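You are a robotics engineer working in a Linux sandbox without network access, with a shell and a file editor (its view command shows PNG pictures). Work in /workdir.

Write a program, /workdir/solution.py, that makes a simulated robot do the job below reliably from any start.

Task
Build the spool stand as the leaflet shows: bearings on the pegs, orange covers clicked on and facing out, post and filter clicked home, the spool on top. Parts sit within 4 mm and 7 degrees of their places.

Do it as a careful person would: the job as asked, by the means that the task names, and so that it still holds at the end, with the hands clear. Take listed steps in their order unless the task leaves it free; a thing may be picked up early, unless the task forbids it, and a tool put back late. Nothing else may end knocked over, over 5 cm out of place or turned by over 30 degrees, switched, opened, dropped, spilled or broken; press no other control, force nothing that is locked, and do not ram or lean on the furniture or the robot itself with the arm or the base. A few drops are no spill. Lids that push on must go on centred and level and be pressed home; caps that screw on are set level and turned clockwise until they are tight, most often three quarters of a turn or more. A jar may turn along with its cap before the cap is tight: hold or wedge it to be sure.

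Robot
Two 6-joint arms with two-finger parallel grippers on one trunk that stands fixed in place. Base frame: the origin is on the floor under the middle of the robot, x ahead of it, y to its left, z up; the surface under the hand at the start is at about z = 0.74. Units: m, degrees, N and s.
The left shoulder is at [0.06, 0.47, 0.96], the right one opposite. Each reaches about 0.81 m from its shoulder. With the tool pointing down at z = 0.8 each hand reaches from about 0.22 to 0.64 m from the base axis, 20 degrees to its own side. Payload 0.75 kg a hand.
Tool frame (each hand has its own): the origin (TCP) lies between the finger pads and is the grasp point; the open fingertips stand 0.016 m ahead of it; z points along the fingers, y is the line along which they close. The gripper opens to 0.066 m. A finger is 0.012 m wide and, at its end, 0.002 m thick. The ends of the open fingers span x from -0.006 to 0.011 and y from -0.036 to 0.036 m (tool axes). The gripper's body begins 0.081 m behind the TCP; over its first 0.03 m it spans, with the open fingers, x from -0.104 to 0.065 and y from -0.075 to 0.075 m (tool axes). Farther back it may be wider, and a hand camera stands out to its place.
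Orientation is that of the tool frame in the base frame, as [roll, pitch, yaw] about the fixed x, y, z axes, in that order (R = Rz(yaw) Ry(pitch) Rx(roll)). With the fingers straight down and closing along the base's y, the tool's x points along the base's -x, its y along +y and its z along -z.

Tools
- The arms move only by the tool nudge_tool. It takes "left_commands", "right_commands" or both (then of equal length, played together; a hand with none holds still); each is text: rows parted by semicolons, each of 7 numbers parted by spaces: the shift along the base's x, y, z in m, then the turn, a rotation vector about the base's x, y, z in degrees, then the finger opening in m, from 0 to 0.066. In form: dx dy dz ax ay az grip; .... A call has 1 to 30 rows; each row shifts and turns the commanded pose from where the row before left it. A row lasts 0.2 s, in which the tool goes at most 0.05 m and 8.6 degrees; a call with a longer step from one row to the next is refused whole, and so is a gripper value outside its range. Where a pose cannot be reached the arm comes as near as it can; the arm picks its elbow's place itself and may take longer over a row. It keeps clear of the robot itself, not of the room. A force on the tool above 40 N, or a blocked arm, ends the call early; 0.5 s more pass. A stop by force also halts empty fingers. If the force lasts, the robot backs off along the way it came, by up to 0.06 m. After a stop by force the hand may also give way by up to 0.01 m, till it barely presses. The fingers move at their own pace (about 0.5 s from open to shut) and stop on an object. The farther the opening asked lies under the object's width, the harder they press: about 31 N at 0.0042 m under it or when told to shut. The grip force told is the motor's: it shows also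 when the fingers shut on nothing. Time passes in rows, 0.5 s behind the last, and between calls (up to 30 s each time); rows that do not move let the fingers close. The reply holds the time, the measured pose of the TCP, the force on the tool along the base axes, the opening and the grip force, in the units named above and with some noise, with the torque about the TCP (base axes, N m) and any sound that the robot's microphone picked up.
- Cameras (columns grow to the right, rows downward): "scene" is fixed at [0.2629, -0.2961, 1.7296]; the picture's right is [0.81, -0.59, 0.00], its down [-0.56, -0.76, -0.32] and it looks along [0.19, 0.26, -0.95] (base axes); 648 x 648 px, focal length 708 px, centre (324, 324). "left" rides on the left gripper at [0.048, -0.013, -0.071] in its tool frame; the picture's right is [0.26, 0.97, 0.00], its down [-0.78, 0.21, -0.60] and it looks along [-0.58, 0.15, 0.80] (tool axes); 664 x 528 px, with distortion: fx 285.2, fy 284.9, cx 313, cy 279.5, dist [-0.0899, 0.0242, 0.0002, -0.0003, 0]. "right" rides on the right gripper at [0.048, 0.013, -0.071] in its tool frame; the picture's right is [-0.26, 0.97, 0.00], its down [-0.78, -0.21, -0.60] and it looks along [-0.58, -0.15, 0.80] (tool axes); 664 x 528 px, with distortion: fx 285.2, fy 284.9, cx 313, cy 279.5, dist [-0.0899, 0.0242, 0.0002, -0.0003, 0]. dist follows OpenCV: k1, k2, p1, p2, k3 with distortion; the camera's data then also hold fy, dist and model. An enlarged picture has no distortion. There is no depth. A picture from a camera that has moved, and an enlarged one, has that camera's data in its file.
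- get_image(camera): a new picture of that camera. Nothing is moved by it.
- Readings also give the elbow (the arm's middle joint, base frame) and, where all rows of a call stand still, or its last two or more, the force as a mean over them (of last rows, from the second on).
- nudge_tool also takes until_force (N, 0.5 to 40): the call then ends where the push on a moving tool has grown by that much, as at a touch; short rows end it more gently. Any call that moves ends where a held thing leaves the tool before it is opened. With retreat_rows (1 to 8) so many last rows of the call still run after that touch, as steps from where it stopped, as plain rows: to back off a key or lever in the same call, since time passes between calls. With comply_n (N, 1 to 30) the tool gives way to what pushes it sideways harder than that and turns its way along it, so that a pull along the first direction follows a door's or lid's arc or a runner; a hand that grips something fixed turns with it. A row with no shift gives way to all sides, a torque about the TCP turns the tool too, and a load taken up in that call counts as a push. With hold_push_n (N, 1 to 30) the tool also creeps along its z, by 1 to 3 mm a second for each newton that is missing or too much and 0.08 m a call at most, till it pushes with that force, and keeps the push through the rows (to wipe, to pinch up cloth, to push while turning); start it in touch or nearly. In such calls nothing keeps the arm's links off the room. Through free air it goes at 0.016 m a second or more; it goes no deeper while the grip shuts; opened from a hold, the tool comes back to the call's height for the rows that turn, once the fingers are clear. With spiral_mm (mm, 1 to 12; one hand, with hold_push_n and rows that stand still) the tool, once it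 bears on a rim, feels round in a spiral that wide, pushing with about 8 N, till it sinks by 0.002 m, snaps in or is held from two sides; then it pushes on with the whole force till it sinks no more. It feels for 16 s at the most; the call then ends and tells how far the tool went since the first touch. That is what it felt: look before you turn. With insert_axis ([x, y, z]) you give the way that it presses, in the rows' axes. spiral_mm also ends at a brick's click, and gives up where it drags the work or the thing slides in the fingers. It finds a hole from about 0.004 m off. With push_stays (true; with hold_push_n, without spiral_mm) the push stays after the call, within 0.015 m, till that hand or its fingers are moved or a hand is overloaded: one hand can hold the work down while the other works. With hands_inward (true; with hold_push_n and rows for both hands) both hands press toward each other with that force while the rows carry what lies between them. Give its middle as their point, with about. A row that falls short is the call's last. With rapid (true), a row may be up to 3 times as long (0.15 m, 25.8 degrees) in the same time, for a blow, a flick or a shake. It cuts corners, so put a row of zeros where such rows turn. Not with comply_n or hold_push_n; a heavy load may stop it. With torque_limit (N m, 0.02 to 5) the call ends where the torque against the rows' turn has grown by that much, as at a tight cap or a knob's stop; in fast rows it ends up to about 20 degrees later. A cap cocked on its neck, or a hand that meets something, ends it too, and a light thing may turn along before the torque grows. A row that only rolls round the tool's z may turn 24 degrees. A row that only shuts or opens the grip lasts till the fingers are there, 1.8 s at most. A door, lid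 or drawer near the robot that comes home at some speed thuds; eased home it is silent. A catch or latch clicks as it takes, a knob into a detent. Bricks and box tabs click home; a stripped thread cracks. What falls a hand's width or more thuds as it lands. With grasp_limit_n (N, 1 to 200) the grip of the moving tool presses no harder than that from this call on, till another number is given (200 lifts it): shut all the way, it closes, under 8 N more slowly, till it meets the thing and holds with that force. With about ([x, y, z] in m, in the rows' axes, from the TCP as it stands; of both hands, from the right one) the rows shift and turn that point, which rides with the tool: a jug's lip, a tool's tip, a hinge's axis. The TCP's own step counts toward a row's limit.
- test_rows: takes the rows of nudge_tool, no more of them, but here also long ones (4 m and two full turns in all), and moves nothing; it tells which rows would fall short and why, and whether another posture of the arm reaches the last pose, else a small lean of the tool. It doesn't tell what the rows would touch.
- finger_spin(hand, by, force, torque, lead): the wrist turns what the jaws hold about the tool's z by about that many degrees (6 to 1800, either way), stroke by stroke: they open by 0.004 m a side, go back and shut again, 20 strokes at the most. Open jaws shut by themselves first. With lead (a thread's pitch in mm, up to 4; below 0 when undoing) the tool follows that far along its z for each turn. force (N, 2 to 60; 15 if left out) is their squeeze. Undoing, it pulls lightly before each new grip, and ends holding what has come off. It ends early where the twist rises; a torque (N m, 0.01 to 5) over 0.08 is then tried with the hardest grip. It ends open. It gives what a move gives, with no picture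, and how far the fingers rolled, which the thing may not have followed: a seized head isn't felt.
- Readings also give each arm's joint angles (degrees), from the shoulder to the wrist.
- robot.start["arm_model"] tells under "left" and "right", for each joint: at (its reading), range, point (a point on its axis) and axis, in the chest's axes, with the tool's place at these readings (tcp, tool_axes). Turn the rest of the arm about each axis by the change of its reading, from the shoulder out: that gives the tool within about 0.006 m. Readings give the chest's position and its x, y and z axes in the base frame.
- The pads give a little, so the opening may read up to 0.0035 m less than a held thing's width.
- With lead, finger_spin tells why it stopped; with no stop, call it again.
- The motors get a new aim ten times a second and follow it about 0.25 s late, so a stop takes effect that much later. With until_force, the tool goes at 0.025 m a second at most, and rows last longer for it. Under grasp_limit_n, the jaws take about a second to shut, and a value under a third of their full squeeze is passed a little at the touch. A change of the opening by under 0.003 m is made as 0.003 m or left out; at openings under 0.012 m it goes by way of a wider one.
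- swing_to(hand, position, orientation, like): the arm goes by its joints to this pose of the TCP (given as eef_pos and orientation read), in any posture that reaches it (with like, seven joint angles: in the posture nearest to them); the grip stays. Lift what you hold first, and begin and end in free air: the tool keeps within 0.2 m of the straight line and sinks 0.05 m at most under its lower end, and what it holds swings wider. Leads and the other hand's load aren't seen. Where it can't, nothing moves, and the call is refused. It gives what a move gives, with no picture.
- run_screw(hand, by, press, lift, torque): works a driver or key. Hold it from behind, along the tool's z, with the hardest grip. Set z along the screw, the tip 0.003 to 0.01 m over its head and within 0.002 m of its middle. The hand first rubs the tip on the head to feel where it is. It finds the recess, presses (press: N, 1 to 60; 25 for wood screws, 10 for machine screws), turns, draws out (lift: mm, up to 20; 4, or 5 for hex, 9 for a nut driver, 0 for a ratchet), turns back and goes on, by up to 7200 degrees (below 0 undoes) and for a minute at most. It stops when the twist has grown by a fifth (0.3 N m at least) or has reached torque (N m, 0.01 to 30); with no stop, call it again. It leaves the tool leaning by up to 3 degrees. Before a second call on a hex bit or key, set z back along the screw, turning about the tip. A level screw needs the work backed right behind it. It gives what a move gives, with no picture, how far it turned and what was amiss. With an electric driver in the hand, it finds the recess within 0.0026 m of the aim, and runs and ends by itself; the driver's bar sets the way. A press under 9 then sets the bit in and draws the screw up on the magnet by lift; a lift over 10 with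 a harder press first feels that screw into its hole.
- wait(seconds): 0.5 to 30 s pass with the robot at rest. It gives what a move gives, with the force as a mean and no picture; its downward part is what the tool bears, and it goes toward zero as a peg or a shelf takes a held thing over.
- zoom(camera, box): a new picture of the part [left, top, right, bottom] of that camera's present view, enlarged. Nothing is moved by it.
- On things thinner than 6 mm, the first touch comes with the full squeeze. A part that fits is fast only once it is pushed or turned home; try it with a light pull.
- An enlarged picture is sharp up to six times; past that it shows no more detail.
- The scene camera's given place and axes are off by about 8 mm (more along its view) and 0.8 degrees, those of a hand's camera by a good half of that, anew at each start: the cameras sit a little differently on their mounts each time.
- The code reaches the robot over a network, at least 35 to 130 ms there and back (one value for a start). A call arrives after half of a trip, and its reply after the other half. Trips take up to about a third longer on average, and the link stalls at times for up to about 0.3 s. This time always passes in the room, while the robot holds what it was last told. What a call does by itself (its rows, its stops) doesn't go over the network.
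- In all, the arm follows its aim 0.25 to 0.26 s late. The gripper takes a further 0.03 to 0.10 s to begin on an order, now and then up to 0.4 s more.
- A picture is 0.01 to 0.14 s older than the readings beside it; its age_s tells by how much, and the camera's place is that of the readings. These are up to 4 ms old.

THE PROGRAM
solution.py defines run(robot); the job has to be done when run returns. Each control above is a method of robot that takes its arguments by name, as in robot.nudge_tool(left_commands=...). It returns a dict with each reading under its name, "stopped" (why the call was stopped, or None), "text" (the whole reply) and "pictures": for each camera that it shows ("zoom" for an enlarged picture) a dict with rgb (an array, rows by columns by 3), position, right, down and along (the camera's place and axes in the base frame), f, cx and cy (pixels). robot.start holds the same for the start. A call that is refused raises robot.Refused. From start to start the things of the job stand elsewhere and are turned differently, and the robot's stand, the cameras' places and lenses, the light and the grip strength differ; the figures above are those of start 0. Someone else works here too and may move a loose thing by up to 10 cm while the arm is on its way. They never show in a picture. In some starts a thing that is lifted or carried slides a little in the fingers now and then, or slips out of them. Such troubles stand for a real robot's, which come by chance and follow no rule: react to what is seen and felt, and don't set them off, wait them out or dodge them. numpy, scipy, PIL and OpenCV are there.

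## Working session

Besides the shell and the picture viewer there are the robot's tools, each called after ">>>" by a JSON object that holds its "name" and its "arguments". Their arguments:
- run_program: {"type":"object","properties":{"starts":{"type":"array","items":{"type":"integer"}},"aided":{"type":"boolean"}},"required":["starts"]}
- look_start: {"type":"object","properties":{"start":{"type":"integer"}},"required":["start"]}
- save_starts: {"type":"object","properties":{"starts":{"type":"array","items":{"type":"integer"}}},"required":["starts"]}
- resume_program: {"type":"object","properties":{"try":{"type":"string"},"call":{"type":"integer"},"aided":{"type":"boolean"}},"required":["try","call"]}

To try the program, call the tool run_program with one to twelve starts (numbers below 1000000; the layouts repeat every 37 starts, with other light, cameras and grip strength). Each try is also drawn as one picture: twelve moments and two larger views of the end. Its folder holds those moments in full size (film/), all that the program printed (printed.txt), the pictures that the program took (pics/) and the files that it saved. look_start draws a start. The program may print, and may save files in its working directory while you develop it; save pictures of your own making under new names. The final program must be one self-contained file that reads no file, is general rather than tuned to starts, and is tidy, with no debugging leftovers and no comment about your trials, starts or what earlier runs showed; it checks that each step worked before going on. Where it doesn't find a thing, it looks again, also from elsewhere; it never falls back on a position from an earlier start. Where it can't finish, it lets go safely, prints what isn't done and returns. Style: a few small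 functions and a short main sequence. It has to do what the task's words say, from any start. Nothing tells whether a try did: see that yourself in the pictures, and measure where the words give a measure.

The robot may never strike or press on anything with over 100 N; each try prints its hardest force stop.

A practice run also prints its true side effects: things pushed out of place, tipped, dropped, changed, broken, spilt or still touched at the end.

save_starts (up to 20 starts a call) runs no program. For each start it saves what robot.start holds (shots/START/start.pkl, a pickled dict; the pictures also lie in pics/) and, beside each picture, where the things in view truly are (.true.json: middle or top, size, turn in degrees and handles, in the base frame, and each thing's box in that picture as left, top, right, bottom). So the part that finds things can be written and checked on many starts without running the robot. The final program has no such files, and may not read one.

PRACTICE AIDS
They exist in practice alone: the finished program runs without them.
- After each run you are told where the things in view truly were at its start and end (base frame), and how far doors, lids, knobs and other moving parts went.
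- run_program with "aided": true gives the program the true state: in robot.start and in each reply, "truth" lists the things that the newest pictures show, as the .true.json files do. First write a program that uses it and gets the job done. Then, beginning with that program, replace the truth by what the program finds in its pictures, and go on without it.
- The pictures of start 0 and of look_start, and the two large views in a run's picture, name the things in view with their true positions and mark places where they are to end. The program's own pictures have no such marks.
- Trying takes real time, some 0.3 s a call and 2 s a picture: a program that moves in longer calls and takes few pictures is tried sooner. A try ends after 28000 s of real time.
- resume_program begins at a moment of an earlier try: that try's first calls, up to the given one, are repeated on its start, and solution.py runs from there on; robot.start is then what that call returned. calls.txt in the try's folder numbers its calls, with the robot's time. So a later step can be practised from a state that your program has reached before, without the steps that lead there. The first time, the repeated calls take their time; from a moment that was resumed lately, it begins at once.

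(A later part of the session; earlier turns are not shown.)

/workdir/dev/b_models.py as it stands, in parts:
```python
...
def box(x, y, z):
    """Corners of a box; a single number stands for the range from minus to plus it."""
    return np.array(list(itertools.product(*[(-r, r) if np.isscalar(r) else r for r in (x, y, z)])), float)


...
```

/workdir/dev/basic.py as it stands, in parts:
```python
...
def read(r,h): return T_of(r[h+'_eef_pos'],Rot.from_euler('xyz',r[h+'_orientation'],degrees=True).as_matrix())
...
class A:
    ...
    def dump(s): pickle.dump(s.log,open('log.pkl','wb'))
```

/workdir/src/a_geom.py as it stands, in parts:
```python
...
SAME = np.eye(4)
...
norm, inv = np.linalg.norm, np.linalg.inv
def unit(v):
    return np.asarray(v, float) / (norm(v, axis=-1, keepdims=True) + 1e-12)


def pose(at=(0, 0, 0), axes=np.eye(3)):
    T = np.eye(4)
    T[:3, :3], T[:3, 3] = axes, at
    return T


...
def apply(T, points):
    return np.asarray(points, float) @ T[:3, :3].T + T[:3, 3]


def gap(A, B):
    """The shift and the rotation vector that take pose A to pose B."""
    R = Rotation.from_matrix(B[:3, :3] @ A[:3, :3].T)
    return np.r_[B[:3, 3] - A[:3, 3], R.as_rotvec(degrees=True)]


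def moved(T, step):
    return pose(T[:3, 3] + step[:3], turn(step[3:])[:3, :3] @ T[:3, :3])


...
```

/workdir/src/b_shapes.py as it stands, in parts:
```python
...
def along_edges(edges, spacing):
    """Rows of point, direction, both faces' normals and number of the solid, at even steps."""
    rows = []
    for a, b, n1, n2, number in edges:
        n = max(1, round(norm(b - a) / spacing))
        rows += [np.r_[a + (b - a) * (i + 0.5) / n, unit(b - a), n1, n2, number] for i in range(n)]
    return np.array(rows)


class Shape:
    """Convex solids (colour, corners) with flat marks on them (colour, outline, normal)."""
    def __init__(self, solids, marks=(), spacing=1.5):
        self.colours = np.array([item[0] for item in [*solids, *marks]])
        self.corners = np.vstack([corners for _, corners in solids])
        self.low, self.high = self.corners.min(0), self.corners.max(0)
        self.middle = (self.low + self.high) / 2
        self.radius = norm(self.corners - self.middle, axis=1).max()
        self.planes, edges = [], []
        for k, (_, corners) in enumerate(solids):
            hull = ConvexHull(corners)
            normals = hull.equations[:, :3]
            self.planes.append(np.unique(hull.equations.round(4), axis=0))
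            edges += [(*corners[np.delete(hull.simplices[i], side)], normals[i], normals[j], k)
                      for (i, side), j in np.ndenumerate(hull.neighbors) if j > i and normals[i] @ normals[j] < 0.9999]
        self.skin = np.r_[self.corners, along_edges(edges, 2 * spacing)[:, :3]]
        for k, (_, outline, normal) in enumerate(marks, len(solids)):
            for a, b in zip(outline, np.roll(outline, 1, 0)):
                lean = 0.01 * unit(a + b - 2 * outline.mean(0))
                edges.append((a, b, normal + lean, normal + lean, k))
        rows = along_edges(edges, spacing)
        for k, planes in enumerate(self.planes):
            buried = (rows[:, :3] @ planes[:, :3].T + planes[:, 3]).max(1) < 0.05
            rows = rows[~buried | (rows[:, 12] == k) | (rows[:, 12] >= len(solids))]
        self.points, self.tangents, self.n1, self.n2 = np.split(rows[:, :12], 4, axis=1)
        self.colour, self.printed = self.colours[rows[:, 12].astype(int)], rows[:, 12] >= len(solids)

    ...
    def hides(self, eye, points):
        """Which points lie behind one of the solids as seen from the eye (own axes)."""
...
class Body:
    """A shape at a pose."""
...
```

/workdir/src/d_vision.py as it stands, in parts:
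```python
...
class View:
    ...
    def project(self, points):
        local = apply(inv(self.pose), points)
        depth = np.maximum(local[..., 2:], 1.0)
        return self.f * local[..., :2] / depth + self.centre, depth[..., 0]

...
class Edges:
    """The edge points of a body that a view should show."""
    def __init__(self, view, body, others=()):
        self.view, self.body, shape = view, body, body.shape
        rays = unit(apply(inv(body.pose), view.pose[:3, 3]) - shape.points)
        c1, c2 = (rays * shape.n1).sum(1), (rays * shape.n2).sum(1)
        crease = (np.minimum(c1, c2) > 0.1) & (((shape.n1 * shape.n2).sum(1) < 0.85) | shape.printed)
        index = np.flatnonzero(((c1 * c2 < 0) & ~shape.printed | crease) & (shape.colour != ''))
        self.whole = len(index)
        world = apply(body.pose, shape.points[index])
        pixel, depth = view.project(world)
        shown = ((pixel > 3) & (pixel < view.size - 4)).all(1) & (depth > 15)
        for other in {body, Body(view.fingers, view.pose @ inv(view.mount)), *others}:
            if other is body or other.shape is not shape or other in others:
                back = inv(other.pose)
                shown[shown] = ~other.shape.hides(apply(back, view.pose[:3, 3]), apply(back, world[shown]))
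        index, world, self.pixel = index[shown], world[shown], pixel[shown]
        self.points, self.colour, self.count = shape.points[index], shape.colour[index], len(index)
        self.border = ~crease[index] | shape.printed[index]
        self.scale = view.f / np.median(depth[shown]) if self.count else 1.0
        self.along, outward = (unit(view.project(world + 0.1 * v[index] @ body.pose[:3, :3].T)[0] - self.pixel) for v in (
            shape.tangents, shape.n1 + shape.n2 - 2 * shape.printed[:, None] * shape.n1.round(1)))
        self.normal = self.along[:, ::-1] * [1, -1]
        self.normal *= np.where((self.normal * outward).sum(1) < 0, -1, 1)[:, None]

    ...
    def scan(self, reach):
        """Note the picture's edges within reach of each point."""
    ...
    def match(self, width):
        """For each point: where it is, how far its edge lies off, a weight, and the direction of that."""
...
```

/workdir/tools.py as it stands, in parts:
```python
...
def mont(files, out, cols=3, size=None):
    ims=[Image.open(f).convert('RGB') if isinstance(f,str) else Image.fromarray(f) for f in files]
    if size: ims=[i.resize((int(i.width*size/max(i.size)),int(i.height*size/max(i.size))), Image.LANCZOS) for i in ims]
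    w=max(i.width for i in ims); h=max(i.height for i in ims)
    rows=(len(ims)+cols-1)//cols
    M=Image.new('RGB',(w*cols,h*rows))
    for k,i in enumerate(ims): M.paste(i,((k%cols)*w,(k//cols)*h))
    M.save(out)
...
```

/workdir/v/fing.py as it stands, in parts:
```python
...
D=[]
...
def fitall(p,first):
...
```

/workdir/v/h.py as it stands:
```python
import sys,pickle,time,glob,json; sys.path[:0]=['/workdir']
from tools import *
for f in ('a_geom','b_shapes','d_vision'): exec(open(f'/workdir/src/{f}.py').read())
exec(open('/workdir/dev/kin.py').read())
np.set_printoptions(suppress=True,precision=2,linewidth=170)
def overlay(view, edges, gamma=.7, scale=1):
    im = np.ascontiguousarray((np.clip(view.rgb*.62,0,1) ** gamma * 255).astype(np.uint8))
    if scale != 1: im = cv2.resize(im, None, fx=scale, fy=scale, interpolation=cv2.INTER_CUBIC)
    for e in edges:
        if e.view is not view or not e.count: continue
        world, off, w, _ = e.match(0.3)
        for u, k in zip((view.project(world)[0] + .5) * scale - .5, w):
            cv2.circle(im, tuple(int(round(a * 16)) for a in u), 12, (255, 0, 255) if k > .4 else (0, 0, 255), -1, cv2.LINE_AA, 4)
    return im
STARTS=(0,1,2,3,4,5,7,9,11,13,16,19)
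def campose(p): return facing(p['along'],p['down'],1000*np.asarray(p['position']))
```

View /workdir/v/a.png

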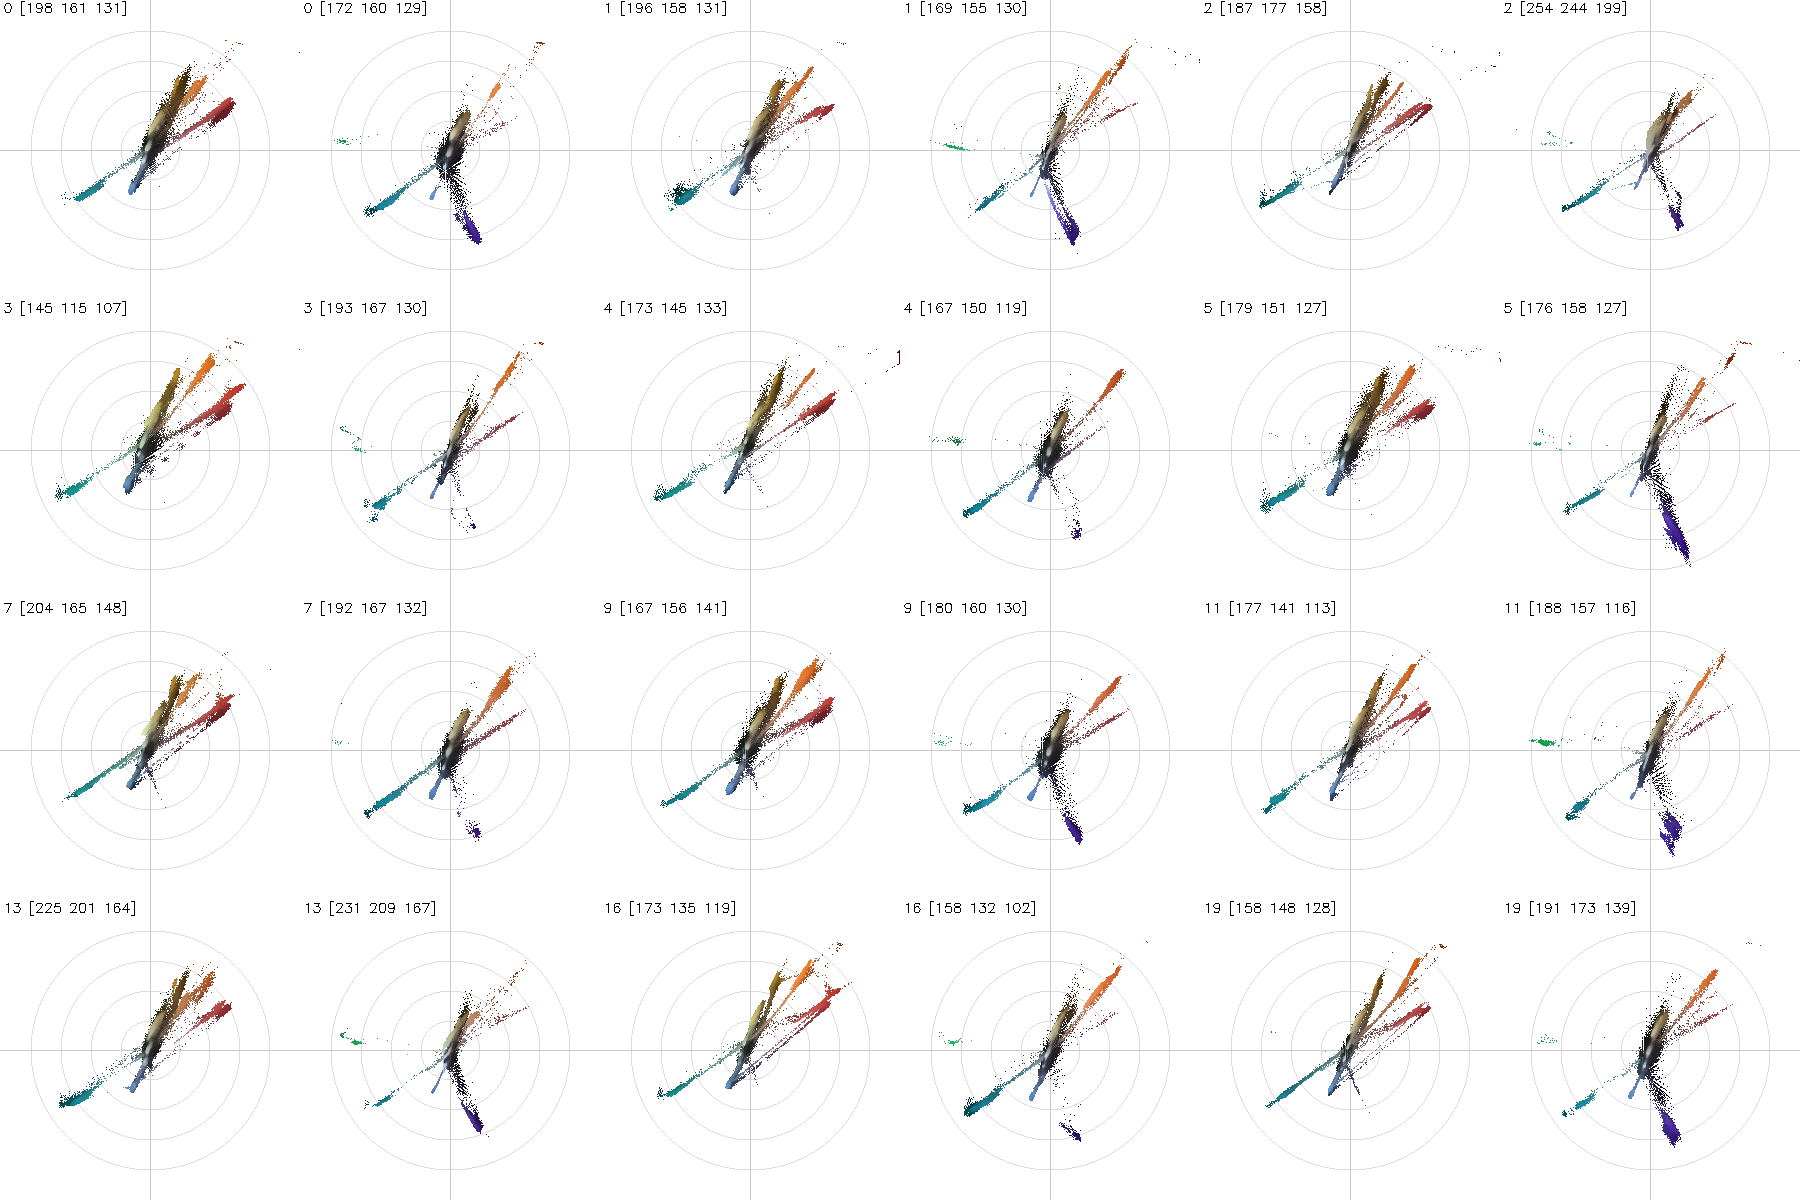

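```bash
cd /workdir; python3 - <<'E'
s=open('src/b_shapes.py').read()
s=s.replace('''    """Rows of point, direction, both faces' normals and number of the solid, at even steps."""
    rows = []
    for a, b, n1, n2, number in edges:
        n = max(1, round(norm(b - a) / spacing))
        rows += [np.r_[a + (b - a) * (i + 0.5) / n, unit(b - a), n1, n2, number] for i in range(n)]
    return np.array(rows)''','''    """Rows of point, direction and whatever else is known of an edge, at even steps along each."""
    rows = []
    for a, b, *known in edges:
        n = max(1, round(norm(b - a) / spacing))
        rows.append(np.c_[a + np.outer((np.arange(n) + 0.5) / n, b - a), [np.hstack([unit(b - a), *known])] * n])
    return np.vstack(rows)''')
s=s.replace('''            edges += [(*corners[np.delete(hull.simplices[i], side)], normals[i], normals[j], k)
''','''            edges += [(*corners[np.delete(hull.simplices[i], side)], normals[i], normals[j], normals[i] + normals[j], k)
''')
s=s.replace('''            for a, b in zip(outline, np.roll(outline, 1, 0)):
                lean = 0.01 * unit(a + b - 2 * outline.mean(0))
                edges.append((a, b, normal + lean, normal + lean, k))
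''','''            edges += [(a, b, normal, normal, unit(a - outline.mean(0)), k) for a, b in zip(outline, np.roll(outline, 1, 0))]
''')
s=s.replace("rows[:, 12]","rows[:, -1]").replace("self.points, self.tangents, self.n1, self.n2 = np.split(rows[:, :12], 4, axis=1)","self.points, self.tangents, self.n1, self.n2, self.outward = np.split(rows[:, :-1], 5, axis=1)")
open('src/b_shapes.py','w').write(s)
s=open('src/d_vision.py').read()
s=s.replace('''        self.along, outward = (unit(view.project(world + 0.1 * v[index] @ body.pose[:3, :3].T)[0] - self.pixel) for v in (
            shape.tangents, shape.n1 + shape.n2 - 2 * shape.printed[:, None] * shape.n1.round(1)))''','''        self.along, outward = (unit(view.project(world + 0.1 * v[index] @ body.pose[:3, :3].T)[0] - self.pixel)
                               for v in (shape.tangents, shape.outward))''')
s=s.replace('''            if other is body or other.shape is not shape or other in others:
                back = inv(other.pose)
                shown[shown] = ~other.shape.hides(apply(back, view.pose[:3, 3]), apply(back, world[shown]))''','''            back = inv(other.pose)
            shown[shown] = ~other.shape.hides(apply(back, view.pose[:3, 3]), apply(back, world[shown]))''')
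open('src/d_vision.py','w').write(s)
E
rm v/a.png; python3 v/fing.py
```

```text
0 left [ 1.05  4.57  6.97  0.15 -1.9  -0.24] [np.float64(0.71), np.float64(0.76), np.float64(0.8)]
0 right [-4.74  0.51 11.   -0.9  -2.04  0.69] [np.float64(0.64), np.float64(0.57), np.float64(0.65)]
1 left [-4.05 -2.19 11.51 -0.9  -2.12 -0.5 ] [np.float64(0.67), np.float64(0.65), np.float64(0.53)]
1 right [ 0.04 -1.13  2.84 -0.24  0.03  0.95] [np.float64(0.62), np.float64(0.64), np.float64(0.53)]
2 left [ 3.25  0.61 11.51 -0.74 -3.23 -0.79] [np.float64(0.75), np.float64(0.77), np.float64(0.6)]
2 right [ 3.97 -5.05  5.09 -1.36 -2.52 -0.91] [np.float64(0.88), np.float64(0.72), np.float64(0.49)]
3 left [ 2.24  2.59  8.84  1.68 -3.02  0.12] [np.float64(0.73), np.float64(0.76), np.float64(0.83)]
3 right [ -1.98 -10.17   6.23  -0.88  -1.65   0.04] [np.float64(0.67), np.float64(0.67), np.float64(0.71)]
4 left [ 4.94  5.01  6.27  1.28 -2.52 -0.32] [np.float64(0.72), np.float64(0.75), np.float64(0.76)]
4 right [-4.47 -2.51  8.69 -1.47 -2.72 -0.71] [np.float64(0.72), np.float64(0.71), np.float64(0.75)]
5 left [ 5.62  1.88  4.63 -1.24 -2.79 -0.75] [np.float64(0.72), np.float64(0.62), np.float64(0.52)]
5 right [ 2.58 -1.72  0.17 -0.61 -2.19  0.06] [np.float64(0.75), np.float64(0.72), np.float64(0.79)]
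7 left [ 7.65  0.2  -1.03  0.46 -2.92  0.08] [np.float64(0.8), np.float64(0.82), np.float64(0.81)]
7 right [ 1.08  0.77  0.01  0.24 -1.01 -0.04] [np.float64(0.66), np.float64(0.66), np.float64(0.65)]
9 left [ 1.79  1.56  2.91 -0.05 -0.19 -0.51] [np.float64(0.62), np.float64(0.61), np.float64(0.67)]
9 right [ 5.26 -2.19 -2.53 -0.8  -2.87 -0.2 ] [np.float64(0.68), np.float64(0.65), np.float64(0.67)]
11 left [-1.11  3.12  5.92  0.9  -2.5   0.55] [np.float64(0.68), np.float64(0.69), np.float64(0.72)]
11 right [ 9.66 -2.03 -4.66 -1.07 -2.99 -0.55] [np.float64(0.78), np.float64(0.63), np.float64(0.6)]
13 left [ 1.17  2.58  3.17  1.02 -2.53 -0.17] [np.float64(0.75), np.float64(0.75), np.float64(0.79)]
13 right [-0.42 -0.23 -1.6  -0.28 -0.45  1.03] [np.float64(0.66), np.float64(0.66), np.float64(0.62)]
16 left [ 0.26  2.27  3.25  0.25 -2.95 -0.  ] [np.float64(0.75), np.float64(0.8), np.float64(0.83)]
16 right [ 2.46 -4.15  0.34 -1.25 -2.07  0.25] [np.float64(0.69), np.float64(0.7), np.float64(0.68)]
19 left [-4.05  5.22 10.9  -1.11 -2.83 -0.29] [np.float64(0.7), np.float64(0.74), np.float64(0.72)]
19 right [ 6.14 -3.43  0.67 -0.32 -1.35  0.69] [np.float64(0.66), np.float64(0.74), np.float64(0.74)]
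```

View /workdir/v/a.png

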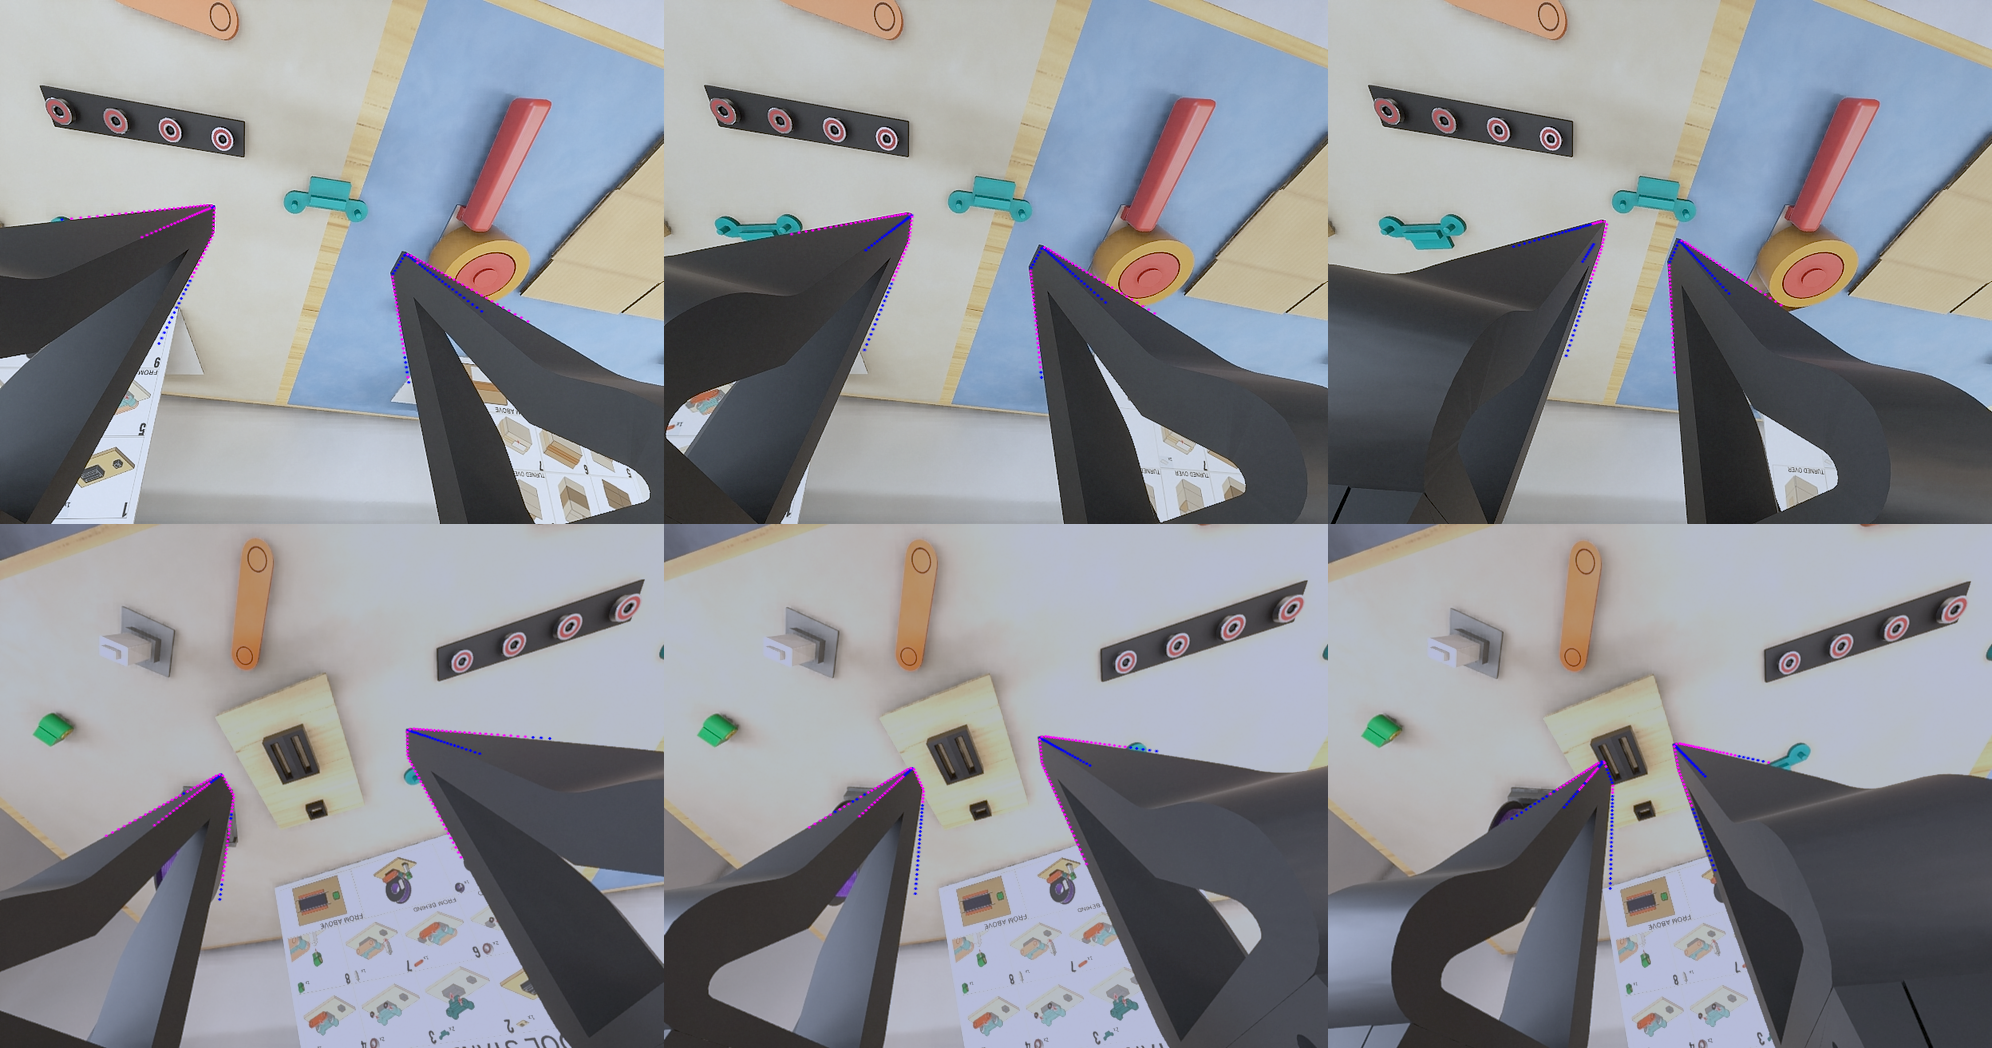

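```bash
cd /workdir; cat > v/fing2.py <<'E'
from h import *
import fing
from fing import D,W
from scipy.sparse import lil_matrix
ZR=-20
def pts(p):
    xa,xb,xc,t,xa2,ya,xb2,xc2,yc,y0,zc=p
    return np.array([[xa,y0,16],[xb,y0,16],[xc,t,16],[xa+xb-xc,t,16],[xa2,ya,ZR],[xb2,ya,ZR],[xc2,yc,ZR],[xa2+xb2-xc2,yc,ZR]],float)
SEG=[(0,4),(0,1),(1,2),(2,6),(1,5)]
def shape(w,p):
    tip=pts(p)
    return Shape([('black',(tip+[0,w/2,0])*[1,s,1]) for s in(1,-1)]+[('',(np.r_[tip[4:],box(25,(7,25),[-30])]+[0,w/2,0])*[1,s,1]) for s in(1,-1)],spacing=1)
p=np.r_[fing.p,0,0]; fing.fitall(fing.p,True)
mounts=np.array([gap(M,V[0].pose) for s,h,M,V in D])
def segs(w,p): 
    t=pts(p); return np.array([[(t[i]+[0,w/2,0])*[1,s,1] for i in ij] for s in(1,-1) for ij in SEG])
for it,width in enumerate((1.5,1,.7,.5,.3,.3)):
    obs=[]
    F=[Body(shape(w,p),SAME) for w in W]
    for k,(s,h,M,V) in enumerate(D):
        for v,w,f in zip(V,W,F):
            v.pose=moved(M,mounts[k]); e=Edges(v,f).scan(3); world,off,wt,_=e.match(width)
            px,dep=v.project(world); u=px+e.normal*(off*v.f/dep)[:,None]; S=segs(w,p)
            d=norm(np.cross(world[:,None]-S[:,0],unit(S[:,1]-S[:,0])),axis=2); ok=(d.min(1)<.05)&(wt>.55)
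            obs.append((k,w,(u[ok]-v.centre)/v.f,d.argmin(1)[ok]))
    def res(x):
        r=[]; S={w:segs(w,x[:11]) for w in W}; m=x[11:].reshape(-1,6)
        for k,w,u,j in obs:
            L=apply(inv(moved(D[k][2],m[k])),S[w]); n=np.cross(L[:,0],L[:,1]); n/=norm(n[:,:2],axis=1)[:,None]
            r.append((np.c_[u,np.ones(len(u))]*n[j]).sum(1)*261/.5)
        return np.r_[np.concatenate(r),(m/[4,4,4,.5,.5,.5]).ravel()*3,(x[:11]-np.r_[fing.p,0,0])/3]
    x=np.r_[p,mounts.ravel()]; n=len(res(x)); sp=lil_matrix((n,len(x)),dtype=int); sp[:,:11]=1; i=0
    for k,w,u,j in obs: sp[i:i+len(u),11+6*k:17+6*k]=1; i+=len(u)
    for q in range(len(x)-11): sp[i+q,11+q]=1
    from scipy.optimize._numdiff import approx_derivative
    for _ in range(5):
        r=res(x); J=approx_derivative(res,x,sparsity=sp).toarray(); wt=np.ones(n); wt[:i]=1/np.sqrt(1+(r[:i]/2)**2)
        x=x-np.linalg.lstsq(J*wt[:,None],r*wt,rcond=None)[0]
    p=x[:11]; mounts=x[11:].reshape(-1,6); print(p,'px rms',np.median(abs(res(x)[:i]))*.5*1.48,i)
for (s,h,M,V),m in zip(D,mounts): print(s,h,m)
print(mounts.mean(0),mounts.std(0)); pickle.dump((p,mounts),open('v/fing.pkl','wb'))
ims=[]
for k in (4,5):
    for v,w in zip(D[k][3],W): v.pose=moved(D[k][2],mounts[k]); ims.append(overlay(v,[Edges(v,Body(shape(w,p),SAME)).scan(1.5)]))
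mont(ims,'v/a.png',3)
E
time python3 v/fing2.py
```

```text
[ -0.51   9.46   9.47   1.78 -13.31   3.72  16.91  16.98  17.33   0.2    0.  ] px rms 0.3250421107700047 14797
[ -0.3    9.81   9.35   2.48 -13.25   3.69  16.75  17.05  17.23   0.07  -0.  ] px rms 0.2077325541841757 13846
[ -0.2    9.9    9.5    2.36 -13.1    3.61  16.81  17.08  17.26   0.03  -0.  ] px rms 0.1657004329684988 13513
[ -0.16   9.9    9.6    2.17 -12.97   3.56  16.87  17.07  17.31   0.02  -0.  ] px rms 0.14558022097208076 13304
[ -0.17   9.85   9.65   2.01 -12.93   3.53  16.88  17.04  17.39   0.02  -0.  ] px rms 0.1318794688392468 12857
[ -0.17   9.83   9.66   1.96 -12.92   3.52  16.87  17.02  17.46   0.01  -0.  ] px rms 0.12579695783853437 12748
0 left [ 0.15  4.64  2.02  0.14 -0.11 -0.12]
0 right [-5.07  1.31  5.75  0.27 -0.32  0.38]
1 left [-4.93  0.23  6.18  0.46 -0.07  0.16]
1 right [ 1.88 -1.66  0.06 -0.11 -0.34  0.37]
2 left [ 1.    2.82  6.32  0.07 -0.1   0.05]
2 right [ 0.14 -1.67  2.27  0.14  0.77 -0.06]
3 left [-0.44  0.28  4.9   0.38 -0.18 -0.37]
3 right [-3.11 -9.16  1.47 -0.31  0.23  0.25]
4 left [ 3.07  3.11  2.24  0.06 -0.22 -0.55]
4 right [-6.72 -0.23  4.78  0.03 -0.07 -0.39]
5 left [ 4.03  4.51 -1.23  0.   -0.32 -0.02]
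5 right [ 0.53 -0.58 -4.92  0.1   0.25  0.14]
7 left [ 4.65 -0.78 -6.16 -0.15  0.07  0.02]
7 right [ 1.14  0.   -4.81 -0.19 -0.06 -0.24]
9 left [ 3.46  2.63 -0.03 -0.03 -0.24  0.34]
9 right [ 2.07 -0.79 -7.19  0.02  0.08 -0.07]
11 left [-3.59  0.82  1.17 -0.38  0.2   0.07]
11 right [ 5.23  1.2  -7.66  0.23  0.25  0.22]
13 left [-1.21  0.65 -1.28 -0.16  0.03 -0.43]
13 right [ 0.61 -0.94 -5.76 -0.12 -0.2   0.25]
16 left [-2.47  2.13 -2.42  0.11  0.09  0.06]
16 right [ 0.57 -2.5  -3.93 -0.15  0.17  0.34]
19 left [-6.83  6.42  5.39 -0.48  0.56  0.05]
19 right [ 5.6  -4.52 -4.58 -0.49  0.25  0.05]
[-0.01  0.33 -0.31 -0.02  0.03  0.02] [3.54 3.11 4.46 0.24 0.27 0.26]
real	0m20.698s
user	0m24.835s
sys	0m0.599s
```

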